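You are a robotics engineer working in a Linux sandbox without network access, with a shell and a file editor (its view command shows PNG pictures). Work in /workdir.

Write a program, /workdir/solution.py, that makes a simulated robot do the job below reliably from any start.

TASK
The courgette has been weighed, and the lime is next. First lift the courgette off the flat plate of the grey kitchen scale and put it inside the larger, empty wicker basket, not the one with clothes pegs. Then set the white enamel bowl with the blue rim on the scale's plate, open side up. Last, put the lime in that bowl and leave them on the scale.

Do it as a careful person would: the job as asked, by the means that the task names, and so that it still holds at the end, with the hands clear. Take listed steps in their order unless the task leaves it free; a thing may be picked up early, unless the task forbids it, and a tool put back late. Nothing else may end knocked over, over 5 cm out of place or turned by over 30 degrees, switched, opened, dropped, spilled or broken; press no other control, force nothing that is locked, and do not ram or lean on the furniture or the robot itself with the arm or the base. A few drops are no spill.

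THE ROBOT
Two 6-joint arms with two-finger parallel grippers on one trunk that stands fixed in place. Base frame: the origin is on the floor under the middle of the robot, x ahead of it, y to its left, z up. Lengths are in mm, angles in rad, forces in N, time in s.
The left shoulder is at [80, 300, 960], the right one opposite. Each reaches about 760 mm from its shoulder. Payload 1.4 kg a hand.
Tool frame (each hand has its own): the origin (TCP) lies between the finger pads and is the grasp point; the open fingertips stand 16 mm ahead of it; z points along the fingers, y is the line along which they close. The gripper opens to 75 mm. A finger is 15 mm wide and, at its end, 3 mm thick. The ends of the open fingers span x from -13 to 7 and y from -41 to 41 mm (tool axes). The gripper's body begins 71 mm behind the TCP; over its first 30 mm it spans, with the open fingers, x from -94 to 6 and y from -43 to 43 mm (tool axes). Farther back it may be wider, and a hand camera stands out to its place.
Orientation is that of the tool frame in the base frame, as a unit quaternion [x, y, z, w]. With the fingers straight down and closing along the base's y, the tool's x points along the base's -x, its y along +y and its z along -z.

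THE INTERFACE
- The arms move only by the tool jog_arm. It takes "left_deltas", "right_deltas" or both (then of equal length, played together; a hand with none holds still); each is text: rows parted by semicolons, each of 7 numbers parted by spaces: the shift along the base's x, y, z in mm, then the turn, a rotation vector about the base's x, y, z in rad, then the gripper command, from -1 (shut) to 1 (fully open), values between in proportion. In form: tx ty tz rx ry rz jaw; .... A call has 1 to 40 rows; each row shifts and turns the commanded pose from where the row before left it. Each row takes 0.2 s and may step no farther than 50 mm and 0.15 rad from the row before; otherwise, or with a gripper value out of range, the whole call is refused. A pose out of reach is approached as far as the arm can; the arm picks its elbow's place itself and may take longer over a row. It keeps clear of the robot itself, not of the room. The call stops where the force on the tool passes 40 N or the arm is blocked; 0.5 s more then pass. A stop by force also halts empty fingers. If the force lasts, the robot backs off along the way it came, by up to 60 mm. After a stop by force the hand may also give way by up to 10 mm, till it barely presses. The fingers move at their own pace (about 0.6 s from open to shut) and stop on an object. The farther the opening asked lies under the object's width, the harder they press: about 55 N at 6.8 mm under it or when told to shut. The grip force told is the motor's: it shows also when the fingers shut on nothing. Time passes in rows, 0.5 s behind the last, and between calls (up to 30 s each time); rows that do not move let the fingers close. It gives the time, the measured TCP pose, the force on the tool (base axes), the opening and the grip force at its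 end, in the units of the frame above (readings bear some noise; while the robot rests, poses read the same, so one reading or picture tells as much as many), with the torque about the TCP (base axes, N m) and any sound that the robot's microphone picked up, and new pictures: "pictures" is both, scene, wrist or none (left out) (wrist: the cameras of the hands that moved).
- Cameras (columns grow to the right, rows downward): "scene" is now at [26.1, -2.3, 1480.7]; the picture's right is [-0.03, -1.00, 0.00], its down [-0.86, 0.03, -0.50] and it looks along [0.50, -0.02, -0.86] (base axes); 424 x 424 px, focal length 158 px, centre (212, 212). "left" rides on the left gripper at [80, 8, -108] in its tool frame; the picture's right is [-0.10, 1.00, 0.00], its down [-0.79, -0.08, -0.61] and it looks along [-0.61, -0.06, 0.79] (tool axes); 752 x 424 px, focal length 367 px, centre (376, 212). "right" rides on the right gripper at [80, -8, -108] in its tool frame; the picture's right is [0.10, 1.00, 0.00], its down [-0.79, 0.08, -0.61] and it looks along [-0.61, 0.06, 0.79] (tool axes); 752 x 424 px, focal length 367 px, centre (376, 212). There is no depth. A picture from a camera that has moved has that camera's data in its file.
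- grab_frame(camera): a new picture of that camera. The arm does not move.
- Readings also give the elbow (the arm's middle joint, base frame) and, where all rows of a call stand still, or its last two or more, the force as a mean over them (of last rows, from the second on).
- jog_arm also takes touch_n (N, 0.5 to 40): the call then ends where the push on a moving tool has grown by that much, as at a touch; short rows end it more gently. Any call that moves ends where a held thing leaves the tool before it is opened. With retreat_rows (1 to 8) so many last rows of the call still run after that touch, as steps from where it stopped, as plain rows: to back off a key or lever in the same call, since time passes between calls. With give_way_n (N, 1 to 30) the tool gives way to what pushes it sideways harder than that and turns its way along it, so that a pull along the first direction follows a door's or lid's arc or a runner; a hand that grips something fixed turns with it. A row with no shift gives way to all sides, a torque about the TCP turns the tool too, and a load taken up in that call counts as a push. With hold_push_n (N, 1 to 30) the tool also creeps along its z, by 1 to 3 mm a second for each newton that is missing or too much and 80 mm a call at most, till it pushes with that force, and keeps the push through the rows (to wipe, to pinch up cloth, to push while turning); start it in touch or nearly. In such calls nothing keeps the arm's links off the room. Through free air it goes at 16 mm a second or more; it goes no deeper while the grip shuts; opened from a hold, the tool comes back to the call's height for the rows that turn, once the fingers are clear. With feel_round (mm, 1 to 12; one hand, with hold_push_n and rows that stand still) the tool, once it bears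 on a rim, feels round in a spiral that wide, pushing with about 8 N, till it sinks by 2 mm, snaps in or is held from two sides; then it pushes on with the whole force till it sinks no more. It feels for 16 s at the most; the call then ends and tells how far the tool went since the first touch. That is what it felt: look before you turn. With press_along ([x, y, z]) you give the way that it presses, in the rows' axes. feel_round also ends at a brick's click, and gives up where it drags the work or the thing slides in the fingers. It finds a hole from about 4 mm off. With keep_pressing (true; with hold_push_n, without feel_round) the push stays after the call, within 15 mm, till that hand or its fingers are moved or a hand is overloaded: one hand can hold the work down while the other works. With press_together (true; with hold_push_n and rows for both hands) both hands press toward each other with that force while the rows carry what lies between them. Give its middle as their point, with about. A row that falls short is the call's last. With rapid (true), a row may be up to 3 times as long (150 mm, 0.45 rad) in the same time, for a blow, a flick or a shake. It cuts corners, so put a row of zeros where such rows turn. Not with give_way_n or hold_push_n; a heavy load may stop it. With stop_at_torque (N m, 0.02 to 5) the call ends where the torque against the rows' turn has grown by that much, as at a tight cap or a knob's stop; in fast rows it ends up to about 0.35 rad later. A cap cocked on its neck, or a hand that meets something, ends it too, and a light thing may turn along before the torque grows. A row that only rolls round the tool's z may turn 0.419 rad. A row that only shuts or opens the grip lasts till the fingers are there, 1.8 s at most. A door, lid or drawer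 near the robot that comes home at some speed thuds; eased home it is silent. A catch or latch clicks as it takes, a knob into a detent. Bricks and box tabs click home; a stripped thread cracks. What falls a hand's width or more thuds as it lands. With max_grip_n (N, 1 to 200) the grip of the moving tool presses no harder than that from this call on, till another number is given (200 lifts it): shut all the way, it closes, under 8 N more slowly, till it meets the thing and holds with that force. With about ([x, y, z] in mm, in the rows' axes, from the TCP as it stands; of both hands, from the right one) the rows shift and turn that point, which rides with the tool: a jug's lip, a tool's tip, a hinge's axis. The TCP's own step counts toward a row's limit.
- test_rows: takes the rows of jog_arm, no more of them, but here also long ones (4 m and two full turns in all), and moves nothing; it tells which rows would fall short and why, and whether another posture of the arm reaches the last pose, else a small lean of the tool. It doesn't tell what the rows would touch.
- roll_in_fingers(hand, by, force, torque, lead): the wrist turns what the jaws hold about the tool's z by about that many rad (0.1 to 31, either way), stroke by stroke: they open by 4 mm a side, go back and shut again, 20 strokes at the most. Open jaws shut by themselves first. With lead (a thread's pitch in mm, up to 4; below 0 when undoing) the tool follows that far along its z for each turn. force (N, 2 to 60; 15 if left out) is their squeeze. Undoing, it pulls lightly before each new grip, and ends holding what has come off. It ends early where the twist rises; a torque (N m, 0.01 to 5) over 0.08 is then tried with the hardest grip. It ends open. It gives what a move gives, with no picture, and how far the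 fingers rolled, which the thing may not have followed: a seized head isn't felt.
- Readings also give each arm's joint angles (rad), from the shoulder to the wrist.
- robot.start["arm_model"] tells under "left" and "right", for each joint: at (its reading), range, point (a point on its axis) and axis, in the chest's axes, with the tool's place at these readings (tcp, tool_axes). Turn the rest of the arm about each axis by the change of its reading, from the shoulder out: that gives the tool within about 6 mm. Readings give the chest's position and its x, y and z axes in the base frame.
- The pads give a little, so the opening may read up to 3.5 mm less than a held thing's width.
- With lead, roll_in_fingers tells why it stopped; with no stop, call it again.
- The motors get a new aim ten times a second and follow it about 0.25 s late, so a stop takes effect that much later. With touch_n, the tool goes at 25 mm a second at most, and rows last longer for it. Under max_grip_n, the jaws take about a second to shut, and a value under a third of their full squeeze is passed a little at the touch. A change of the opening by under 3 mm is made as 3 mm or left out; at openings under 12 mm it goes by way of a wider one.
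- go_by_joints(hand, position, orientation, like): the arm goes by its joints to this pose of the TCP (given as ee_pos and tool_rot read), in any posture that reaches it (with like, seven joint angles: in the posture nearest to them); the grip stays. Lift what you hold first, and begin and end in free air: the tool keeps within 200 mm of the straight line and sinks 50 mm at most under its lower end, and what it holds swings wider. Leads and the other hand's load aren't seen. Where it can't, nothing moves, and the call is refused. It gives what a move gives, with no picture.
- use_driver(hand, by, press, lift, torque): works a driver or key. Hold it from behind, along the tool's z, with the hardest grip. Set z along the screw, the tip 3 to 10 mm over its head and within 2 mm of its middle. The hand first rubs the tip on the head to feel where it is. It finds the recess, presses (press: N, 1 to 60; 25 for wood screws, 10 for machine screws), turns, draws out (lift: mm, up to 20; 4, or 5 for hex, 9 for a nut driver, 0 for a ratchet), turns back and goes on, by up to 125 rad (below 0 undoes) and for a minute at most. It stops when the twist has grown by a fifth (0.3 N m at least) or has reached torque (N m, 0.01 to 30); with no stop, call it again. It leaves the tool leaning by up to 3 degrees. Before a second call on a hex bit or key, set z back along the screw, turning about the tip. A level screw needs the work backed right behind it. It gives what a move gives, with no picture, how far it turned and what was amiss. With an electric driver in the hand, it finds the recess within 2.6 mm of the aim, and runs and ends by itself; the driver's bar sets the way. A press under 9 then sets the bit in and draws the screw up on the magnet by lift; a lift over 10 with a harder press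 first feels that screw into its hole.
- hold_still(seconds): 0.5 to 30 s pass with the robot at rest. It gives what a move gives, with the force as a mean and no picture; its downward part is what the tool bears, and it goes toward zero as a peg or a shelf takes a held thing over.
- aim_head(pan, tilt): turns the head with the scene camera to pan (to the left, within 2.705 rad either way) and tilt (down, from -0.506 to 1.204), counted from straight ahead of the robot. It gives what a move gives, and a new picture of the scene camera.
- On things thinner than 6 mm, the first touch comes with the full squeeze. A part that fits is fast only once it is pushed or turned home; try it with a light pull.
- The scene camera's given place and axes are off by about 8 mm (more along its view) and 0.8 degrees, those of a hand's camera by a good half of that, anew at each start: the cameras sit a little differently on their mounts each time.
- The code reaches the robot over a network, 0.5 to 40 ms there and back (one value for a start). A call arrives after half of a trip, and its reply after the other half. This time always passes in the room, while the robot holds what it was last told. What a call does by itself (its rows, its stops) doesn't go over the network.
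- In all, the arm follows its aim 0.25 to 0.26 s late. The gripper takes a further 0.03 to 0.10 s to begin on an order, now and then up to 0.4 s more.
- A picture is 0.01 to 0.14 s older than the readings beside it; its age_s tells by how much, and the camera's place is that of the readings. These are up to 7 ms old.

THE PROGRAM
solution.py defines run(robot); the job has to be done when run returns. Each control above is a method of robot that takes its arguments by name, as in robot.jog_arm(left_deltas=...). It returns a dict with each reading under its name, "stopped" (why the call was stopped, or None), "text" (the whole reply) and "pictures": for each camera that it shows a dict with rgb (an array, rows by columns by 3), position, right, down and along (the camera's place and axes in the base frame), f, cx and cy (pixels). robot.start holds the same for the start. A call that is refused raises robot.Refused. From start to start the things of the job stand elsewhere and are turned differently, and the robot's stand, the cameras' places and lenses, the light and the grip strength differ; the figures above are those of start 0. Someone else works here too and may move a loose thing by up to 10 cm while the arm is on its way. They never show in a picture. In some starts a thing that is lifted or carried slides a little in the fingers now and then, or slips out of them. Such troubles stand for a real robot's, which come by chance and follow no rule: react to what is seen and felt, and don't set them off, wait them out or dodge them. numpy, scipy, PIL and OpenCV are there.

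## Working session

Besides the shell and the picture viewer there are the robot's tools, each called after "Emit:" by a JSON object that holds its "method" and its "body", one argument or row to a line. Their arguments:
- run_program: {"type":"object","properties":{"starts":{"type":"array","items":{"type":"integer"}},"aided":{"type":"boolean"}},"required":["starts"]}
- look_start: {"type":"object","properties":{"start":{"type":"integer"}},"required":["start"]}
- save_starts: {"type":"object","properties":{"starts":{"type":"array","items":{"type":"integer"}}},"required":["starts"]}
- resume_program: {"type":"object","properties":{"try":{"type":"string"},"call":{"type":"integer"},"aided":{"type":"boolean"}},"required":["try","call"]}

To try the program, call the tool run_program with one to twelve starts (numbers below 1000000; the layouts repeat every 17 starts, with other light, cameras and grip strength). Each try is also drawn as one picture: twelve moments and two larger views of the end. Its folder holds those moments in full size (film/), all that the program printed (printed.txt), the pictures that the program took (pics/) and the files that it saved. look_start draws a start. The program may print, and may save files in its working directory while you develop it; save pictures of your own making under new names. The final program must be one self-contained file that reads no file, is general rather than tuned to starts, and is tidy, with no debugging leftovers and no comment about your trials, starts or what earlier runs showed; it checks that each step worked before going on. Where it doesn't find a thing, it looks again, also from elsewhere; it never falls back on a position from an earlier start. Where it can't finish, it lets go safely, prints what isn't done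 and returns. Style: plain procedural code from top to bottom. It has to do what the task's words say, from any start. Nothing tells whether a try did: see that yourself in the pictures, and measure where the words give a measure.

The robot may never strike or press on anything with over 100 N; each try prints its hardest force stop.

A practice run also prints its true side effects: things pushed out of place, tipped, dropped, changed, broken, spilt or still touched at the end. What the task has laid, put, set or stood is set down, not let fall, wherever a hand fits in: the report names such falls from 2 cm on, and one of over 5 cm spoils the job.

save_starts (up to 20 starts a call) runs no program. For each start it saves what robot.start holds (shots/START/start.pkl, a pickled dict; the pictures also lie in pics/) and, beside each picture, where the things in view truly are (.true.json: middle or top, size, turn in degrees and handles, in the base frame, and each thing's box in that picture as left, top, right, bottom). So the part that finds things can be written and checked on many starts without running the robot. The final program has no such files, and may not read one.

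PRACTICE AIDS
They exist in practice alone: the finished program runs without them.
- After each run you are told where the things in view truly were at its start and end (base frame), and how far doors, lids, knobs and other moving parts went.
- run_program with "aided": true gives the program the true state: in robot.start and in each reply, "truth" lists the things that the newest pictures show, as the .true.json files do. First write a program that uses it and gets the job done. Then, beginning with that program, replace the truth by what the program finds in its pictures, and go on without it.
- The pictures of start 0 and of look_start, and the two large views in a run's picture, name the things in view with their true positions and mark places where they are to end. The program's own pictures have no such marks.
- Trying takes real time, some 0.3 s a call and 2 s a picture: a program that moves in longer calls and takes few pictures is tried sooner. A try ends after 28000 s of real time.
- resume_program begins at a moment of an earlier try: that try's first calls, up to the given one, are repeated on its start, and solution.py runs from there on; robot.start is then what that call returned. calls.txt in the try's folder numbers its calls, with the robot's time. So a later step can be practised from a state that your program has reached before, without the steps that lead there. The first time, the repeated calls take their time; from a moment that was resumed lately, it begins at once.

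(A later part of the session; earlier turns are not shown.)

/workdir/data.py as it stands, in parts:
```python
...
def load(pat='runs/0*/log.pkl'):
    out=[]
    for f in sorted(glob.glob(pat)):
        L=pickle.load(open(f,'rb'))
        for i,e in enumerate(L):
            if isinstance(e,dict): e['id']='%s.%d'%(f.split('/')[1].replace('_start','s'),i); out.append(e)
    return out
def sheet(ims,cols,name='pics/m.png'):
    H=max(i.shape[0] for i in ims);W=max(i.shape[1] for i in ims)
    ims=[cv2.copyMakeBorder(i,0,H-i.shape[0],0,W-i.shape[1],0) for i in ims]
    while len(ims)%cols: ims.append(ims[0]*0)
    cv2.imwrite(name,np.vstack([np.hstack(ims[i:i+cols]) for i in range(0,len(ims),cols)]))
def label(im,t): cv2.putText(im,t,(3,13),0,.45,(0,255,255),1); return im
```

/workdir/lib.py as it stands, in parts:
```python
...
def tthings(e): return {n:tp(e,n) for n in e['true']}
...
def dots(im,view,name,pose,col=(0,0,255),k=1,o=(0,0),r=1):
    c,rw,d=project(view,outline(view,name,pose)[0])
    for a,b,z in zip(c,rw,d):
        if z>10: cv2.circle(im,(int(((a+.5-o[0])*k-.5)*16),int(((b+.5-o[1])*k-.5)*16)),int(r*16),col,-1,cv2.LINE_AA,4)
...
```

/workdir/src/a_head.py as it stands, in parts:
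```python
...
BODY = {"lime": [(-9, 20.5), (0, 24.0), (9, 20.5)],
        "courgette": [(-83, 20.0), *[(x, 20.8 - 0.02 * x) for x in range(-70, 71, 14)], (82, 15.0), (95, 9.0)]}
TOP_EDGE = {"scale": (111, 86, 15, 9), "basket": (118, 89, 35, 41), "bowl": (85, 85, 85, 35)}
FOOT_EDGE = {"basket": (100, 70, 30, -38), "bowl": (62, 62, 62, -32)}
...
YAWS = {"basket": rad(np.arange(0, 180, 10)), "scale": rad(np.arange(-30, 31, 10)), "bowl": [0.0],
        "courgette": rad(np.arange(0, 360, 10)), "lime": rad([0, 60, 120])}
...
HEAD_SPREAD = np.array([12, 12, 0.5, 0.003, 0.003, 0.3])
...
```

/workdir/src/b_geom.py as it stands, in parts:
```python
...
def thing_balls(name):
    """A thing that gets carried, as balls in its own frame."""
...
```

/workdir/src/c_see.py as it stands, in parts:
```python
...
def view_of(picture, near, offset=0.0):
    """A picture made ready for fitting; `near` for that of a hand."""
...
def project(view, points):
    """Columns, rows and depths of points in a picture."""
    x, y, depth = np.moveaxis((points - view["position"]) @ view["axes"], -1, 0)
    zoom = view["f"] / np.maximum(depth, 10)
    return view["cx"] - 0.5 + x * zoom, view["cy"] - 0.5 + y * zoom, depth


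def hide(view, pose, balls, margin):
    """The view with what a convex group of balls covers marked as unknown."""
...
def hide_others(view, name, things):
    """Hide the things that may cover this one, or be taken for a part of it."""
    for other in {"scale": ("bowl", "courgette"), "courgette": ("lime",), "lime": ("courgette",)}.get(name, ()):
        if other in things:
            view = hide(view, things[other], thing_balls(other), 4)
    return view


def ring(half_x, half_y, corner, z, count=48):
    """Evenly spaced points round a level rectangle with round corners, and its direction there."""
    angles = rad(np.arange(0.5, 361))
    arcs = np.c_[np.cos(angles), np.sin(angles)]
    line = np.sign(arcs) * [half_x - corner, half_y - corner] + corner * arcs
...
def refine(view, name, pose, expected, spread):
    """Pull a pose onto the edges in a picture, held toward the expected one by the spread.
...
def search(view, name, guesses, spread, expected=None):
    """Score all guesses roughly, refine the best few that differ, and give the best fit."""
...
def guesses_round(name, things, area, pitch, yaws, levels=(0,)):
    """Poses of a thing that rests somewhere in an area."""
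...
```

```bash
cd /workdir && cat src/d_plan.py src/e_move.py
```

```text
# ---------------------------------------------------------------- planning

def shortfall(value, least, enough):
    """A cost that is 0 from `enough` on, 20 at `least` and infinite below it."""
    return np.where(value < least, np.inf, 20 * (np.maximum(enough - value, 0) / (enough - least))**2)


def backed_off(pose, distance):
    return pose[0] - np.asarray(distance)[..., None] * pose[1][..., 2], pose[1]


def reachable(arm, pose, cost):
    """The candidates that the arm can take, with the cost of coming near its limits added."""
    cost = cost + shortfall(joints_for(arm, pose)[1], 7, 22)
    index = np.flatnonzero(np.isfinite(cost))
    return subset(pose, index), cost[index], index


def grasp_candidates(arm, name, things):
    """Tool poses round a thing, their costs, and the thing's pose once the fingers have shut."""
    middle, axes = things[name]
    if name == "courgette":
        lean, slant, roll, skew, along = combinations(
            rad(np.arange(-42, 43, 3)), rad(np.arange(-55, 56, 5)), rad([90, -90]),
            rad([-14, -7, 0, 7, 14]), [-30, -18, -6, 6, 18])
        shut = turn(Z, skew) @ axes
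        R = shut @ turn(X, lean) @ turn(Y, slant) @ turn(Z, roll + np.pi / 2) @ FINGERS_DOWN
        p = middle + along[:, None] * axes[:, 0]
        cost = (lean / rad(10))**2 + (slant / rad(25))**2 + (skew / rad(6))**2 + ((along + 6) / 10)**2
        return (p, R), cost, (p - along[:, None] * shut[..., 0], shut)
    if name == "bowl":
        around, slant, roll, lean = combinations(
            rad(np.arange(0, 360, 10)), rad(np.arange(-55, 56, 5)), rad([90, -90]), BOWL_LEAN + rad([0, 5, 10]))
        R = turn(Z, around) @ turn(Y, lean) @ turn(X, slant) @ turn(Z, roll) @ FINGERS_DOWN
        p = middle + turn(Z, around) @ [BOWL_RIM - 6.5, 0, HALF_HEIGHT[name] - 20]
        low_lens = np.maximum(85 - (R @ LENS)[:, 2], 0)
        cost = (slant / rad(18))**2 + ((lean - BOWL_LEAN) / rad(3.5))**2 + (low_lens / 15)**2
        R_wall = turn(Z, around) @ turn(Y, BOWL_LEAN) @ turn(X, slant) @ turn(Z, roll) @ FINGERS_DOWN
        return (p, R), cost, compose((p, R), compose(inverse((p, R_wall)), things[name]))
    R, tilt = pointing_at(arm, middle, np.arange(-110, 111, 10))
    p = np.tile(middle, (len(R), 1)) + 2 * R[..., 0]
    cost = (R[:, 2, 1] / 0.15)**2 + (tilt / rad(25))**2 + 8 * (R[..., 1] @ axes[:, 0])**2
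    return (p, R), cost, (p - 2 * R[..., 0], np.broadcast_to(axes, R.shape))


def pointing_at(arm, target, rolls):
    """Tool orientations that lean from the shoulder's side toward a target, and their tilts."""
    toward = target - arm_base(arm)
    bearing, tilt, roll = combinations(
        np.arctan2(toward[1], toward[0]) + rad(np.arange(-60, 61, 10)), rad(np.arange(0, 66, 3)), rad(rolls))
    return turn(Z, bearing) @ turn(Y, -tilt) @ turn(Z, roll) @ FINGERS_DOWN, tilt


def grasps(arm, name, things):
    """All good grasps of a thing: tool poses, costs and the thing's poses in the tool frame."""
    pose, cost, shut = grasp_candidates(arm, name, things)
    ground = things[name][0][2] - HALF_HEIGHT[name]
    if name != "bowl":
        # The lower fingertip may come down to the ground, and has to get past the thing's middle.
        tips = gaps(pose, hand_balls(58)[:4], {}, ground).min(-1)
        rise = np.maximum(-tips, 0) / -pose[1][:, 2, 2]
        pose = backed_off(pose, rise)
        cost = cost + shortfall(16 - rise, 3, 14)
    pose, cost, index = reachable(arm, pose, cost)
    balls = hand_balls(OPENING[name])
    for distance in (0, 25, 50, LOOK_FAR):
        on_way = backed_off(pose, distance)
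        around = gaps(on_way, balls, without(things, name))
        penalty = (shortfall(joints_for(arm, on_way)[1], 2, 8)
                   + shortfall(around[:, TIPS:].min(-1), 3, 18)
                   + shortfall(gaps(on_way, balls[:TIPS], without(things, name, "scale"), 0).min(-1), 2, 14)
                   + shortfall(gaps(on_way, balls, {name: things[name]}, 0).min(-1), 4, 12))
        cost = cost + penalty / 2
    good = np.argsort(cost)[:np.isfinite(cost).sum()]
    pose = subset(pose, good)
    return pose, cost[good], compose(inverse(pose), subset(shut, index[good]))


def place_candidates(arm, name, in_hand, things, spot):
    """Tool poses that set a held thing down, and their costs: at its goal, or at a given spot."""
    if name == "courgette":
        # It is longer than the basket's floor, so it goes in across the corners. It may go
        # in with one end low, and then swivels flat between the pads.
        middle, axes = things["basket"]
        across = np.add.outer([-37, -30, -23, 23, 30, 37], [0, 180]).ravel()
        floor = WORKTOP + FLOOR["basket"]
        if spot is not None:
            (middle, axes), across, floor = spot, [0], spot[0][2] - HALF_HEIGHT[name]
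        yaw, spin, dip, high, along = combinations(
            rad(across), rad(np.arange(-180, 180, 6)), rad(np.arange(-24, 25, 6)), [0, 8, 15], [0])
        flat = turn(Z, heading(axes) + yaw)
        R = flat @ turn(Y, dip) @ turn(X, spin) @ in_hand[1].T
        tcp = inverse(in_hand)[0]
        p = (middle * [1, 1, 0] + (floor + HALF_HEIGHT[name] + high)[:, None] * Z
             + apply(flat @ turn(X, spin), tcp))
        cost = ((dip / rad(9))**2 + (high / 5)**2 + (R[:, 2, 1] / 0.25)**2
                + (abs(np.sin(yaw)) - 0.5)**2 * 300 * (spot is None))
        return (p, R), np.where(R[:, 2, 2] < -0.3, cost, np.inf)
    if name == "bowl":
        middle = placed(things["scale"], PLATE[None])[0] + HALF_HEIGHT[name] * Z if spot is None else spot[0]
        yaw, tip, tip_way, near = combinations(
            rad(np.arange(0, 360, 6)), rad([0, 4, 8]), rad(np.arange(0, 360, 45)), [0, 8, 16])
        toward = (arm_base(arm) - middle) * [1, 1, 0]
        centre = middle + np.outer(near, toward / np.linalg.norm(toward)) + np.outer(BOWL_FOOT * np.sin(tip), Z)
        bowl = centre, turn(Z, tip_way) @ turn(X, tip) @ turn(Z, yaw - tip_way)
        return compose(bowl, inverse(in_hand)), (tip / rad(2.5))**2 + (near / 6)**2
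    middle = spot[0] if spot is not None else things["bowl"][0] + (FLOOR["bowl"] + HALF_HEIGHT[name] - HALF_HEIGHT["bowl"]) * Z
    R, tilt = pointing_at(arm, middle, [-60, -40, -20, 0, 20, 40, 60])
    index, near, high = combinations(np.arange(len(R)), [-20, -10, 0, 10, 20], [0, 7, 14])
    toward = (arm_base(arm) - middle) * [1, 1, 0]
    p = middle + np.outer(near, toward / np.linalg.norm(toward)) + np.outer(high, Z) - R[index] @ in_hand[0]
    return (p, R[index]), (R[index, 2, 1] / 0.25)**2 + (tilt[index] / rad(30))**2 + (near / 14)**2 + (high / 5)**2


def best_place(arm, name, in_hand, things, start, inertia, spot=None):
    """The cheapest tool pose for setting a held thing down, as (cost, pose).

    Each radian that the hand has to turn from its orientation `start` costs `inertia`.
    """
    pose, cost, _ = reachable(arm, *place_candidates(arm, name, in_hand, things, spot))
    cost = cost + inertia * angle_between(pose[1], start)
    cheap = np.argsort(cost)[:2500]
    pose, cost = subset(pose, cheap), cost[cheap]
    balls, others = hand_balls(RELEASE[name]), without(things, name)
    for above in (0, 25):
        lifted = pose[0] + above * Z, pose[1]
        cost = cost + (shortfall(gaps(lifted, balls[TIPS:], others).min(-1), 0, 16)
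                       + shortfall(gaps(lifted, balls[:TIPS], others).min(-1), -2, 6)) / (1 + above / 25)
    if not np.isfinite(cost).any():
        return np.inf, None
    return cost.min(), subset(pose, cost.argmin())


def best_plan(arm, name, things, spot=None):
    """The grasp that is cheapest together with the setting down: (cost, tool pose, thing in hand)."""
    pose, cost, in_hand = grasps(arm, name, things)
    best, tried = (np.inf, None, None), set()
    for i in range(len(cost)):
        held = subset(in_hand, i)
        kind = {"lime": 0,
                "bowl": tuple(np.round(held[1][:, 2] * 20)),
                "courgette": tuple(np.round([*held[1][:, 0] * 20, held[0] @ held[1][:, 0] / 12]))}[name]
        if cost[i] >= best[0] or len(tried) == 25:
            break
        if kind not in tried:
            tried.add(kind)
            total = cost[i] + best_place(arm, name, held, things, pose[1][i], 3, spot)[0]
            if total < best[0]:
                best = total, subset(pose, i), held
    return best



def follow(arm, name, grasp, before, things):
    """Keep the grasp if the thing was found about where it was thought to be, else plan anew."""
    shift = things[name][0] - before[0]
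    pose, cost, _ = grasps(arm, name, things)
    if len(cost) and np.linalg.norm(shift) < 30:
        change = np.linalg.norm(pose[0] - grasp[0] - shift, axis=1) / 10 + angle_between(pose[1], grasp[1]) / rad(4)
        best = np.argmin(change + cost / 4)
        if change[best] < 5:
            return subset(pose, best)
    return best_plan(arm, name, things)[1]


# ---------------------------------------------------------------- moving

def new_arm(robot, hand):
    """The state of an arm.

    offset: how far its tool reads from where it is among the things; the arm hangs a little low.
    aim: the joint angles it was last sent to. held: None, or (name, pose in the tool frame).
    """
    arm = {"robot": robot, "hand": hand, "reading": robot.start, "offset": 8 * Z, "opening": WIDEST, "held": None}
    arm["aim"] = joints_now(arm)
    return arm


def tool_pose(arm):
    reading, hand = arm["reading"], arm["hand"]
    return reading[hand + "_ee_pos"] - arm["offset"], Rotation.from_quat(reading[hand + "_tool_rot"]).as_matrix()


def joints_now(arm):
    return joints_for(arm, tool_pose(arm))[0]


def opening_now(arm):
    return arm["reading"][arm["hand"] + "_opening"]


def holds(arm, name):
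    low, high = HELD_WIDTH[name]
    return arm["opening"] == 0 and low < opening_now(arm) < high


def sag(arm):
    """How far the tool reads under its aim; it falls when the hand bears on something."""
    return tool_at(arm, arm["aim"])[0][2] - tool_pose(arm)[0][2]


def lever_of(arm, point):
    return np.linalg.norm((point - arm_base(arm))[:2]) - 20


def send_rows(arm, deltas, **options):
    jaw = 2 * arm["opening"] / WIDEST - 1
    rows = [" ".join(f"{value:.5f}" for value in (*delta, jaw)) for delta in deltas]
    for first in range(0, len(rows), 40):
        options[arm["hand"] + "_deltas"] = ";".join(rows[first:first + 40])
        arm["reading"] = arm["robot"].jog_arm(**options)
        if arm["reading"]["stopped"] or "out of reach" in arm["reading"]["text"]:
            arm["aim"] = joints_now(arm)
            return False
    return True


def jog(arm, corners, step=35.0):
    """Go through the given joint angles in rows of at most `step` mm. False if it was cut short."""
    corners = np.vstack([arm["aim"], np.clip(corners, JOINT_LOW, JOINT_HIGH)])
    fine = np.linspace(corners[:-1], corners[1:], 20, axis=1).reshape(-1, 6)
    p, R = tool_at(arm, fine)
    rows = np.maximum(np.linalg.norm(np.diff(p, axis=0), axis=1) / step,
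                      angle_between(R[1:], R[:-1]) / min(step / 220, 0.13))
    rows = np.r_[0, np.cumsum(rows + 1e-9)]
    pace = np.ones(int(np.ceil(rows[-1])) + 1)
    pace[[0, -1]] = 0.5
    marks = np.r_[0, np.cumsum(pace)] * rows[-1] / pace.sum()
    path = np.stack([np.interp(marks, rows, joint) for joint in fine.T], -1)
    p, R = tool_at(arm, path)
    arm["aim"] = path[-1]
    turns = Rotation.from_matrix(R[1:] @ np.swapaxes(R[:-1], 1, 2)).as_rotvec()
    return send_rows(arm, np.c_[np.diff(p, axis=0), turns])


def set_fingers(arm, opening, **options):
    arm["opening"] = opening
    send_rows(arm, np.zeros((3, 6)), **options)


def trim(arm):
    """By how much the soft joints rest short of their aim."""
    return np.clip(arm["aim"] - joints_now(arm), -0.05, 0.05)


def settle(arm, q, tolerance):
    """Shift the aim until the tool reads where it should, within a tolerance along each axis."""
    for _ in range(3):
        if np.linalg.norm((tool_pose(arm)[0] - tool_at(arm, q)[0]) / tolerance) < 1:
            break
        if not jog(arm, [q + trim(arm)], 10):
            break


def slide(arm, pose, step=12.0):
    """Move the tool straight to a pose nearby."""
    line = np.linspace(tool_pose(arm)[0], pose[0], 5)[1:]
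    return jog(arm, joints_for(arm, (line, np.tile(pose[1], (4, 1, 1))))[0] + trim(arm), step)


def lift(arm, height, step=10.0):
    """Raise (or lower) the hand by the shoulder alone."""
    return jog(arm, [arm["aim"] + RAISE * height / lever_of(arm, tool_pose(arm)[0])], step)


def travel(arm, goal, things, stay_over=False):
    """Go to the goal's joint angles, raised on the way just enough to clear everything.

    Gives the joint angles at the end, or None if it was cut short.
    """
    balls, droop = hand_balls(max(opening_now(arm), arm["opening"])), 0
    if arm["held"]:
        name, in_hand = arm["held"]
        load = thing_balls(name)
        balls = np.vstack([balls, np.c_[placed(in_hand, load[:, :3]), load[:, 3]]])
        things = without(things, name)
        droop = np.clip(sag(arm), 10, 25) / lever_of(arm, tool_pose(arm)[0])
    start = joints_now(arm)
    length = np.linalg.norm(tool_at(arm, goal)[0] - tool_at(arm, start)[0]) + 150 * abs(goal - start).max()
    path = np.linspace(start, goal, 2 + int(length / 20))
    levels = np.arange(0, 0.6, 0.015)
    tight = gaps(tool_at(arm, path[:, None] + levels[:, None] * RAISE), balls, things).min(-1) < HEADROOM
    corners = path + maximum_filter1d((tight * (levels + levels[1])).max(-1), 5)[:, None] * RAISE
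    if not stay_over:
        corners = np.vstack([corners, goal])
    return corners[-1] if jog(arm, corners + droop * RAISE, 25 if arm["held"] else 40) else None


def park(arm, things):
    goal = PARKED * [SIDE[arm["hand"]], 1, 1, 1, 1, 1]
    for _ in range(3):
        if travel(arm, goal, things) is not None:
            break
        lift(arm, 40)
    else:
        return
    # An absolute move at the end, so that the aim kept here is the robot's own again.
    p, R = tool_at(arm, goal)
    try:
        arm["reading"] = arm["robot"].go_by_joints(hand=arm["hand"], position=(p + arm["offset"]).tolist(),
                                                   orientation=Rotation.from_matrix(R).as_quat().tolist())
        arm["aim"] = goal
    except arm["robot"].Refused:
        pass


def clear_view(arm):
    """Bring a hand up from where it starts, in front of the worktop, and swing it aside."""
    p, R = tool_pose(arm)
    if p[2] < WORKTOP + 60:
        back = p + 30 * unit((arm_base(arm) - p) * [1, 1, 0])
        jog(arm, [joints_for(arm, (point, R))[0] for point in (back, np.r_[back[:2], WORKTOP + 72])])
    jog(arm, [arm["aim"] + 0.25 * RAISE])
    park(arm, {})
```

```bash
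cd /workdir && cat src/f_look.py src/g_task.py src/dev_log.py dev.sh lib.py data.py
```

```text
# ---------------------------------------------------------------- looking

def hide_hand(view, arm, margin):
    """Hide the fingers, the gripper's body and what is held."""
    pose, balls, count = tool_pose(arm), hand_balls(opening_now(arm)), 2 * len(FINGER)
    for group in (balls[0:count:2], balls[1:count:2], balls[count:-len(CAMERA)]):
        view = hide(view, pose, group, margin)
    return view


def hide_load(view, arm, margin):
    if not arm["held"]:
        return view
    name, in_hand = arm["held"]
    return hide(view, compose(tool_pose(arm), in_hand), thing_balls(name), margin)


def head_view(arm, pan_tilt=HEAD_VIEWS[0]):
    """A picture from the head, with this arm hidden."""
    view = view_of(arm["robot"].aim_head(pan=pan_tilt[0], tilt=pan_tilt[1])["pictures"]["scene"], False)
    joints = np.vstack([arm_points(arm, joints_now(arm)), placed(tool_pose(arm), np.array(MOTOR)[-1:, :3])])
    links = np.c_[joints, [60, 60, 45, 40, 35]]
    for i in range(len(links) - 1):
        view = hide(view, (0 * Z, np.eye(3)), links[i:i + 2], 5)
    view = hide(view, tool_pose(arm), np.array(CAMERA, float), 10)
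    return hide_load(hide_hand(view, arm, 10), arm, 12)


def hand_view(arm):
    """A picture from the hand, with its fingers hidden."""
    picture = arm["robot"].grab_frame(camera=arm["hand"])["pictures"][arm["hand"]]
    return hide_hand(view_of(picture, True, arm["offset"]), arm, 3)


def levelled(pose, pivot):
    """A pose turned level about a pivot: a hand's camera takes its own lean for the thing's."""
    return turned_about(pose, pivot, turn(Z, heading(pose[1])) @ pose[1].T)


def at_rest(name, pose, things):
    level = pose[0], turn(Z, heading(pose[1]))
    return np.r_[pose[0][:2], resting_height(name, level, things)], level[1]


def find_missing(view, things):
    """Add the things that are not found yet and that this view shows."""
    for name in COLOUR:
        if name not in things:
            fit = find_anywhere(hide_others(view, name, things), name, things)
            if fit["merit"] > LEAST_MERIT[name] and fit["agrees"] > 0.35:
                things[name] = at_rest(name, fit["pose"], things)


def vantage(arm, point):
    """Joint angles from which the hand's camera looks steeply down on a point, or None."""
    R, _ = pointing_at(arm, point, np.arange(-110, 111, 20))
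    gaze = R @ GAZE
    pose, cost, _ = reachable(arm, (point - 170 * gaze + 30 * Z, R), 40 * gaze[:, 2])
    cost = cost + shortfall(gaps(pose, hand_balls(WIDEST), {}).min(-1), 110, 130)
    return joints_for(arm, subset(pose, cost.argmin()))[0] if np.isfinite(cost).any() else None


def survey(arms, known):
    """Find all things with the head; for any that is missing, turn it, then look with the hands."""
    things = {}
    for pan_tilt in HEAD_VIEWS:
        view = head_view(arms[0], pan_tilt)
        find_missing(view, things)
        if "scale" in things:
            # The scale is found more exactly once it is known what stands on it.
            fit = refine(hide_others(view, "scale", things), "scale", things["scale"], things["scale"], HEAD_SPREAD)
            things["scale"] = at_rest("scale", fit["pose"], things)
        if len(things) == len(COLOUR):
            return things
    for arm in arms:
        for y in (500, 300, 100):
            q = vantage(arm, np.array([WORK_AREA[0][0], y * SIDE[arm["hand"]], WORKTOP]))
            if len(things) < len(COLOUR) and q is not None and travel(arm, q, known | things) is not None:
                find_missing(hand_view(arm), things)
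        park(arm, known | things)
    return things


def check_from_head(arm, name, things):
    """Whether the head camera shows a thing. If it has been moved, its pose is renewed."""
    others = without(things, arm["held"][0]) if arm["held"] else things
    fit = find_again(hide_others(head_view(arm), name, others), name, others, HEAD_SPREAD, True)
    if not convincing(fit, 0.25):
        return False
    if np.linalg.norm(fit["pose"][0] - things[name][0]) > 14:
        things[name] = at_rest(name, fit["pose"], others)
    return True


def check_from_hand(arm, name, things):
    """Whether the hand's camera shows a thing. Where it shows it corrects the arm's offset."""
    if name == "bowl":
        too_low = things[name][0][2] + HALF_HEIGHT[name] + 40 - placed(tool_pose(arm), LENS[None])[0, 2]
        if too_low > 5:
            lift(arm, min(too_low, 40) + 12)
    view = hand_view(arm)
    if arm["held"]:
        check_grip(arm, view)
        others = without(things, arm["held"][0])
        fit = find_again(hide_load(view, arm, 6), name, others, GOAL_SPREAD, False)
    else:
        fit = find_again(hide_others(view, name, things), name, things, HAND_SPREAD, True)
    if not convincing(fit, 0.15 if arm["held"] else 0.3):
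        return False
    middle, axes = levelled(fit["pose"], backed_off(tool_pose(arm), -30)[0])
    if fit["moved"]:
        things[name] = at_rest(name, (middle, axes), things)
    shift = middle - things[name][0]
    if name == "courgette":
        # It is seen nearly end-on, which tells little of its place along its length.
        shift -= 0.6 * (shift @ axes[:, 0]) * axes[:, 0]
    things[name] = things[name][0], axes
    arm["offset"] = np.clip(arm["offset"] + shift, [-35, -35, -20], 35)
    return True


def check_grip(arm, view):
    """Renew the pose of the held thing in the hand: it may have slid or swivelled between the pads."""
    name, in_hand = arm["held"]
    tool = tool_pose(arm)
    pose, best = compose(tool, in_hand), None
    for slid, swivel in zip(*combinations([0, 12, 24], [0] if name == "lime" else rad([0, -12, 12, -24, 24]))):
        middle, axes = turned_about(pose, tool[0], turn(tool[1][:, 1], swivel))
        guess = middle - slid * Z, axes
        fit = refine(view, name, guess, guess, HELD_SPREAD)
        fit["rank"] = fit["merit"] - 0.003 * slid - 0.2 * abs(swivel)
        if convincing(fit, 0.12) and (best is None or fit["rank"] > best["rank"]):
            best = fit
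    if best is not None:
        middle, axes = best["pose"]
        if name == "courgette":
            middle = middle - ((middle - pose[0]) @ axes[:, 0]) * axes[:, 0]
        arm["held"] = name, compose(inverse(tool), (middle, axes))


# ---------------------------------------------------------------- picking and placing

def line_up(arm, name, things, grasp):
    """Come up to a thing in two stages, looking at each. Gives the corrected grasp, or None."""
    distance = LOOK_FAR
    for _ in range(7):
        stand = backed_off(grasp, distance)
        if distance == LOOK_FAR:
            if travel(arm, joints_for(arm, stand)[0], things) is None:
                return None
        else:
            if not slide(arm, stand):
                return None
            settle(arm, joints_for(arm, stand)[0], [3, 3, 5])
        before, planned, offset = things[name], grasp, arm["offset"]
        seen_from_head = check_from_head(arm, name, things)
        seen = check_from_hand(arm, name, things)
        moved = np.linalg.norm(things[name][0] - before[0]) > 14
        if not seen and not (seen_from_head and moved):
            return None
        grasp = follow(arm, name, grasp, before, things)
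        if grasp is None:
            return None
        change = np.linalg.norm(grasp[0] + arm["offset"] - planned[0] - offset)
        if not seen or change > 40 or angle_between(grasp[1], planned[1]) > rad(15):
            if distance == LOOK_NEAR:
                slide(arm, backed_off(tool_pose(arm), LOOK_FAR - LOOK_NEAR))
            distance = LOOK_FAR
        elif distance == LOOK_NEAR and change < 14:
            return grasp
        else:
            distance = LOOK_NEAR
    return None


def pick(arm, name, things, grasp):
    """Grip a thing and lift it. Gives whether it is held."""
    arm["opening"] = OPENING[name]
    grasp = line_up(arm, name, things, grasp)
    if grasp is None:
        return False
    stand = backed_off(grasp, LOOK_NEAR)
    if np.linalg.norm(np.cross(tool_pose(arm)[0] - stand[0], grasp[1][:, 2])) > 7:
        slide(arm, stand)
    slide(arm, backed_off(grasp, -2), 10)
    short = (grasp[0] - tool_pose(arm)[0]) @ grasp[1][:, 2]
    if 3 < short < 18:
        deeper = joints_for(arm, backed_off(grasp, -min(short, 7)))[0] - joints_for(arm, grasp)[0]
        jog(arm, [arm["aim"] + deeper], 8)
    if short < 18:
        set_fingers(arm, 0, max_grip_n=GRIP_FORCE[name])
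    if holds(arm, name):
        arm["held"] = name, compose(inverse(tool_pose(arm)), things[name])
        lift(arm, 42 - min(sag(arm), 0), 9)
    if holds(arm, name):
        check_grip(arm, hand_view(arm))
        return True
    let_go(arm, name)
    return False


def let_go(arm, name):
    """Take the push off the hand, open it and draw it out along the fingers."""
    if sag(arm) < -8:
        lift(arm, -5 - sag(arm))
    set_fingers(arm, min(max(RELEASE[name], opening_now(arm) + 16), WIDEST))
    arm["held"] = None
    p, R = backed_off(tool_pose(arm), 25)
    slide(arm, (p + 12 * Z, R))


def lower(arm, name, target, others):
    """Lower the held thing until it bears on something. Gives how far above the target that is."""
    depths = np.arange(0, 26, 2.0)
    lowered = tool_at(arm, joints_for(arm, target)[0] - np.outer(depths / lever_of(arm, target[0]), RAISE))
    free = np.cumprod(gaps(lowered, hand_balls(opening_now(arm))[TIPS:], others).min(-1) > 4)
    deepest = max(depths[free > 0], default=0)
    # The first way down turns the joints' friction round; from then on the sag tells of a touch.
    top = tool_pose(arm)[0][2]
    lift(arm, -max(top - target[0][2] - 35, 18), 12)
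    if top - tool_pose(arm)[0][2] < 3:
        lift(arm, -8, 7)
    free_sag = sag(arm)
    for _ in range(16):
        height = tool_pose(arm)[0][2] - target[0][2]
        if not holds(arm, name) or height < 2 - deepest or free_sag - sag(arm) > (11 if height < 10 else 20):
            break
        lift(arm, -min(max(height - 4, 7), height + deepest), 7)
    return tool_pose(arm)[0][2] - target[0][2]


def hover(arm, name, things, inertia, spot):
    """Carry the held thing to just over where it is to go. Gives the tool pose for setting it down."""
    target = best_place(arm, name, arm["held"][1], without(things, name), tool_pose(arm)[1], inertia, spot)[1]
    over = None if target is None else travel(arm, joints_for(arm, target)[0], things, stay_over=True)
    if over is None or not holds(arm, name):
        return None
    settle(arm, over, [4, 4, 20])
    return target


def put(arm, name, things, spot=None):
    """Set the held thing down at its goal, or at a spot. Gives whether it has."""
    goal, refusals = GOAL[name], 0
    for _ in range(5):
        if not holds(arm, name):
            return False
        target = hover(arm, name, things, 3, spot)
        if target is not None and spot is None:
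            before = things[goal]
            seen = check_from_head(arm, goal, things)
            if goal in GOAL and not is_done(goal, things, True):
                return False
            if things[goal] is not before:
                continue
            if not (check_from_hand(arm, goal, things) or seen):
                # The arm may be in the way: look again from where the thing was taken up.
                if hover(arm, name, things, 3, things[name]) is None or not check_from_head(arm, goal, things):
                    return False
                continue
            target = hover(arm, name, things, 40, spot)
        if target is None:
            continue
        height = lower(arm, name, target, without(things, name))
        if holds(arm, name) and height < 20 + 10 * refusals:
            things[name] = compose(tool_pose(arm), arm["held"][1])
            let_go(arm, name)
            return True
        refusals += 1
        lift(arm, 50)
    return False


def give_up(arm, name, things):
    """Put a thing that is still held back where it came from, or else down where the hand is."""
    if holds(arm, name) and not put(arm, name, things, things[name]) and holds(arm, name):
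        p, R = tool_pose(arm)
        above = compose((p, R), arm["held"][1])[0][2] - HALF_HEIGHT[name] - WORKTOP
        lower(arm, name, (p - above * Z, R), {})
    if arm["held"]:
        let_go(arm, name)


def move_thing(arms, name, things):
    """One try at taking a thing to its goal, with the arm that is best placed for it."""
    plans = [(*best_plan(arm, name, things)[:2], arm) for arm in arms]
    _, grasp, arm = min(plans, key=lambda plan: plan[0])
    if grasp is not None:
        if pick(arm, name, things, grasp) and not put(arm, name, things):
            give_up(arm, name, things)
        park(arm, things)


def is_done(name, things, lenient):
    if name not in things or GOAL[name] not in things:
        return False
    middle, goal = things[name][0], things[GOAL[name]]
    if name == "bowl":
        return np.linalg.norm((middle - placed(goal, PLATE[None])[0])[:2]) < (42 if lenient else 22)
    return bool(lies_over(middle, GOAL[name], goal))


def run(robot):
    arms = [new_arm(robot, hand) for hand in SIDE]
    for arm in arms:
        clear_view(arm)
    things, tries = {}, dict.fromkeys(GOAL, 0)
    while True:
        things = survey(arms, things)
        # A bowl that stands on the plate is moved once more for its middle, but not again and again.
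        lenient = tries["bowl"] >= 3 or tries["lime"] > 0
        to_do = [name for name in GOAL if not is_done(name, things, lenient)]
        if not to_do or tries[to_do[0]] == TRIES:
            break
        name = to_do[0]
        tries[name] += 1
        if name in things and GOAL[name] in things:
            move_thing(arms, name, things)
    for name in to_do:
        print(f"Not done: the {name} is not at the {GOAL[name]}.")


# ---------------------------------------------------------------- DEV
import pickle, traceback, sys
np.set_printoptions(precision=0,suppress=True,linewidth=170)
NAMES={'courgette':'courgette','mending basket':'basket','enamel bowl':'bowl','lime':'lime','kitchen scale':'scale'}
LOG=[]; TXT=[]; TRUE={}; CUR={'name':None,'pic':None}
def say(*a): TXT.append(' '.join(str(x) for x in a))
def note_truth(r):
    for x in r.get('truth',[]):
        if x['name'] in NAMES: TRUE[NAMES[x['name']]]=x
def iv(v): return '['+' '.join('%d'%round(x) for x in v)+']'
def tstr(*ns): return ' '.join('%s%s y%d t%d'%(n[:2],iv(TRUE[n]['centre']),TRUE[n]['yaw'],TRUE[n]['tilt']) for n in ns if n in TRUE)
def err(n,p): return n[:2]+(iv(p[0]-TRUE[n]['centre']) if n in TRUE else iv(p[0]))
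def wrap(fn,pre=None,post=None):
    f=globals()[fn]
    def g(*a,**k):
        if pre: pre(*a,**k)
        r=f(*a,**k)
        if post: post(r,*a,**k)
        return r
    globals()[fn]=g
def callers(k=2):
    f=sys._getframe(2); n=[]
    while f and len(n)<k:
        if f.f_code.co_name not in('g','jog','send_rows','<lambda>'): n.append(f.f_code.co_name)
        f=f.f_back
    return '<'.join(n)
def _sent(ok,arm,deltas,**k):
    r=arm['reading']; note_truth(r); p,R=tool_pose(arm); h=arm['hand']
    say('%5.1f'%r['time'],h[0],callers(),len(deltas),iv(p),'lag',iv(p-tool_at(arm,arm['aim'])[0]),'op',r[h+'_opening'],'%.0f'%r[h+'_gripper_force'],tstr(CUR['name']),'' if ok else 'STOP '+str(r['stopped'])[:70])
wrap('send_rows',post=_sent)
def _mv(arms,name,things): CUR['name']=name; say('=== move',name)
wrap('move_thing',pre=_mv)
wrap('survey',post=lambda r,*a:(say('SURVEY',*[err(n,r[n]) for n in r]),say('    true',tstr(*TRUE))))
def desc(R): return 'tilt %2.0f lean %3.0f slant %3.0f'%(np.degrees(np.arccos(-R[2,2])),np.degrees(np.arcsin(R[2,1])),np.degrees(np.arctan2(-R[2,0],-R[2,2])))
wrap('best_plan',post=lambda r,arm,name,*a:say('  plan',arm['hand'],name,'%.1f'%r[0],*((iv(r[1][0]),desc(r[1][1])) if r[1] else ())))
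wrap('follow',post=lambda r,*a:say('  follow',*((iv(r[0]),desc(r[1])) if r else (None,))))
wrap('lower',pre=lambda arm,name,t,*a:say('  lower to',iv(t[0]),desc(t[1])),post=lambda r,*a:say('  lowered %.0f'%r,tstr(*TRUE)))
def _fit(kind):
    def post(r,view,name,*a):
        say('   ',kind,'hand' if view['near'] else 'head',err(name,r['pose']),'y%.0f t%.0f agr %.2f mer %.2f'%(np.degrees(heading(r['pose'][1])),np.degrees(np.arccos(min(1,r['pose'][1][2,2]))),r['agrees'],r['merit']),'MOVED' if r.get('moved') else '')
        LOG[-1]['fits'].append(dict(kind=kind,name=name,fit=r,hidden=np.packbits(view['hidden']),things=dict(a[0]),args=a[1:]))
    return post
wrap('find_again',post=_fit('again')); wrap('find_anywhere',post=_fit('any'))
wrap('check_from_hand',post=lambda r,arm,name,things:say('    hand',r,'offset',iv(arm['offset'])))
def _grip0(arm,view): CUR['held']=arm['held'][1]
def _grip(r,arm,view):
    n,h=arm['held']; p=compose(tool_pose(arm),h)
    say('    grip',err(n,p),'y%.0f'%np.degrees(heading(p[1])),'t%.0f dip%.0f'%(np.degrees(np.arccos(min(1,p[1][2,2]))),np.degrees(np.arcsin(p[1][2,0]))),'in hand',iv(h[0]),'was',iv(CUR['held'][0]),'turned %.0f'%np.degrees(angle_between(h[1],CUR['held'][1])),tstr(n))
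    LOG[-1]['fits'].append(dict(kind='grip',name=n,fit=dict(pose=p),hidden=np.packbits(view['hidden']),was=CUR['held']))
wrap('check_grip',pre=_grip0,post=_grip)
def _view(r,arm,*a):
    LOG.append(dict(kind='close' if r['near'] else 'head',who=callers(1),pic=CUR['pic'],true=dict(TRUE),fits=[],arm={k:v for k,v in arm.items() if k not in('robot','reading')},reading={k:v for k,v in arm['reading'].items() if k not in('pictures','text','truth')}))
wrap('view_of',pre=lambda pic,*a:CUR.update(pic=pic)); wrap('head_view',post=_view); wrap('hand_view',post=_view)
class Spy:
    def __init__(s,r): s.r=r
    def __getattr__(s,n):
        f=getattr(s.r,n)
        if n not in('aim_head','grab_frame'): return f
        def g(**k):
            r=f(**k); note_truth(r); return r
        return g
_run=run
def run(robot):
    note_truth(robot.start)
    try: _run(Spy(robot))
    except Exception: say(traceback.format_exc()); print('CRASH',traceback.format_exc()[-400:])
    open('log.txt','w').write('\n'.join(TXT)+'\n'); pickle.dump(LOG,open('log.pkl','wb'))
cd /workdir; cat src/{a_head,b_geom,c_see,d_plan,e_move,f_look,g_task,dev_log}.py > solution.py
from data import *
import time,sys
exec(''.join(open(f'src/{n}.py').read() for n in('a_head','b_geom','c_see','d_plan','e_move','f_look','g_task')))
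np.set_printoptions(precision=1,suppress=True,linewidth=170)
def tp(e,n):
    x=e['true'][n]; return np.array(x['centre']),turn(Z,rad(x['yaw']+90*(n=='scale')))
def tthings(e): return {n:tp(e,n) for n in e['true']}
def dyaw(a,b,n): 
    m=360 if n=='courgette' else 180
    return 0 if n=='bowl' else (np.degrees(heading(a[1])-heading(b[1]))+m/2)%m-m/2
def dots(im,view,name,pose,col=(0,0,255),k=1,o=(0,0),r=1):
    c,rw,d=project(view,outline(view,name,pose)[0])
    for a,b,z in zip(c,rw,d):
        if z>10: cv2.circle(im,(int(((a+.5-o[0])*k-.5)*16),int(((b+.5-o[1])*k-.5)*16)),int(r*16),col,-1,cv2.LINE_AA,4)
def tool(e): r=e['reading']; h=e['hand']; return np.array(r[h+'_ee_pos']),Rotation.from_quat(r[h+'_tool_rot']).as_matrix()
def resid(v,n,p,reach=8):
    pts,out=outline(v,n,p); pace=.5 if v['near'] else 1.2; k=int(reach/pace)
    off=pace*np.arange(-k-6,k+7); st=np.nan_to_num(edges(v,n,pts,out,off,3)); off=off[6:-6]
    return np.where(st.max(-1)>.25,off[st.argmax(-1)],np.nan)
import pickle,glob,cv2,numpy as np
def load(pat='runs/0*/log.pkl'):
    out=[]
    for f in sorted(glob.glob(pat)):
        L=pickle.load(open(f,'rb'))
        for i,e in enumerate(L):
            if isinstance(e,dict): e['id']='%s.%d'%(f.split('/')[1].replace('_start','s'),i); out.append(e)
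    return out
def sheet(ims,cols,name='pics/m.png'):
    H=max(i.shape[0] for i in ims);W=max(i.shape[1] for i in ims)
    ims=[cv2.copyMakeBorder(i,0,H-i.shape[0],0,W-i.shape[1],0) for i in ims]
    while len(ims)%cols: ims.append(ims[0]*0)
    cv2.imwrite(name,np.vstack([np.hstack(ims[i:i+cols]) for i in range(0,len(ims),cols)]))
def label(im,t): cv2.putText(im,t,(3,13),0,.45,(0,255,255),1); return im
```

```bash
cd /workdir && cat t_scene.py && python - <<'E'
import re
s=open('src/c_see.py').read()
s=s.replace('''            view = hide(view, things[other], thing_balls(other), 4)
    return view
''','''            view = hide(view, things[other], thing_balls(other), 4)
    if name in BODY and "basket" in things:
        top, foot = [np.c_[ring(*edge["basket"])[0], np.zeros(48)] for edge in (TOP_EDGE, FOOT_EDGE)]
        whole, mouth = [hide(view, things["basket"], edge, 0)["hidden"]
                        for edge in (np.vstack([top, foot]), top * [0.88, 0.84, 1, 1])]
        view = view | {"hidden": view["hidden"] | (whole > mouth)}
    return view
''')
open('src/c_see.py','w').write(s)
E
time python t_scene.py 2>&1 | tail -40
```

```text
from lib import *
D=[e for e in load(sys.argv[1] if len(sys.argv)>1 else 'runs/0*/log.pkl') if e['kind']=='survey' or e.get('who')=='survey']
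from multiprocessing import Pool
cv2.setNumThreads(1)
def one(e):
    v=view_of(e['pic'],False); T=tthings(e); th={}; t=time.time(); M={}
    for n in COLOUR:
        f=find_anywhere(hide_others(v,n,th),n,th); M[n]=f['merit']; th[n]=at_rest(n,f['pose'],th)
    f=refine(hide_others(v,'scale',th),'scale',th['scale'],th['scale'],HEAD_SPREAD); th['scale']=f['pose']; t=time.time()-t
    d0=(th['scale'][0]-T['scale'][0])*[1,1,0]
    # runner-up with the true thing hidden
    F={}
    for n in COLOUR:
        b=thing_balls(n) if n in GOAL else np.c_[np.vstack([ring(*TOP_EDGE[n])[0],ring(*FOOT_EDGE.get(n,TOP_EDGE[n]))[0]]),np.ones(96)]
        w=hide(hide_others(v,n,without(th,'bowl','courgette') if n=='scale' else without(th,'lime')),th[n],b,8); F[n]=find_anywhere(w,n,th)['merit']
    return e['id'],{n:np.r_[th[n][0]-T[n][0]-d0*(n!='scale'),M[n],F[n]] for n in th},t
with Pool(2) as P: R=P.map(one,D)
print('time',np.mean([r[2] for r in R]))
np.set_printoptions(precision=2)
for n in COLOUR:
    A=np.array([r[1][n] for r in R]); print(n,'mean',A.mean(0),'sd',A.std(0),'lowest',np.sort(A[:,3])[:6],'false',np.sort(A[:,4])[-3:])
    for r in R:
        if np.linalg.norm(r[1][n][:3])>30 : print('   ',r[0],r[1][n])
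time 4.598612551993512
basket mean [1.91 0.48 0.   0.74 0.29] sd [3.93 4.24 0.   0.11 0.04] lowest [0.56 0.56 0.56 0.57 0.57 0.61] false [0.36 0.36 0.38]
scale mean [-2.05  2.61  0.04  0.74  0.37] sd [8.73 6.99 0.08 0.18 0.08] lowest [0.47 0.49 0.52 0.52 0.52 0.53] false [0.49 0.49 0.57]
bowl mean [ 32.21 -82.92  37.65   0.92   0.29] sd [106.32 327.04 187.15   0.18   0.05] lowest [0.24 0.24 0.3  0.87 0.88 0.88] false [0.37 0.37 0.4 ]
    009s21.15 [ 373.41 -946.67  -57.5     0.3     0.22]
    009s21.17 [  468.35 -1492.19   924.5      0.24     0.22]
    009s21.18 [  468.32 -1491.96   924.5      0.24     0.21]
courgette mean [ 1.07 -0.76 -0.11  0.57  0.02] sd [ 6.76 11.13  1.74  0.17  0.09] lowest [0.26 0.28 0.3  0.35 0.36 0.37] false [0.23 0.24 0.24]
    009s22.11 [23.99 26.29  0.    0.3   0.01]
lime mean [2.29 0.63 0.17 0.91 0.  ] sd [2.59 2.75 0.38 0.09 0.02] lowest [0.59 0.62 0.79 0.8  0.83 0.83] false [0.   0.   0.15]
real	3m40.898s
user	7m8.641s
sys	0m1.624s
```

```bash
cd /workdir && cat > t_cg.py <<'E'
from lib import *
D=[e for e in load(sys.argv[1] if len(sys.argv)>1 else 'runs/0*/log.pkl') if e['kind']=='survey' or e.get('who')=='survey']
out=[]
for e in D:
    T=tthings(e)
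    if 'courgette' not in T: continue
    v=view_of(e['pic'],False); th={}
    for n in ('basket','scale'):
        th[n]=refine(v,n,T[n],T[n],HEAD_SPREAD*[3,3,1,1,1,1])['pose']
    w=hide_others(v,'courgette',th)
    f=search(w,'courgette',guesses_round('courgette',th,(T['courgette'][0],60,60),15,YAWS['courgette']),HEAD_SPREAD*[3,3,1,1,1,1])
    out.append((f['merit'],f['agrees'],e,w,f))
out.sort(key=lambda x:x[0])
ims=[]
for m,a,e,w,f in out[:8]:
    c,r,_=project(w,f['pose'][0]); c=int(c)-40; r=int(r)-30
    im=e['pic']['rgb'][...,::-1].copy(); 
    A=cv2.resize(im[r:r+60,c:c+80],None,fx=4,fy=4,interpolation=cv2.INTER_CUBIC)
    g=np.dstack([w['hidden']*120,w['green']*255,w['green']*0]).astype(np.uint8)
    B=cv2.resize(g[r:r+60,c:c+80],None,fx=4,fy=4,interpolation=cv2.INTER_NEAREST)
    dots(B,w,'courgette',f['pose'],k=4,o=(c,r))
    ims+= [label(A,'%s m%.2f a%.2f'%(e['id'],m,a)),B]
sheet(ims,4)
E
python t_cg.py
```

```text
(no output)
```

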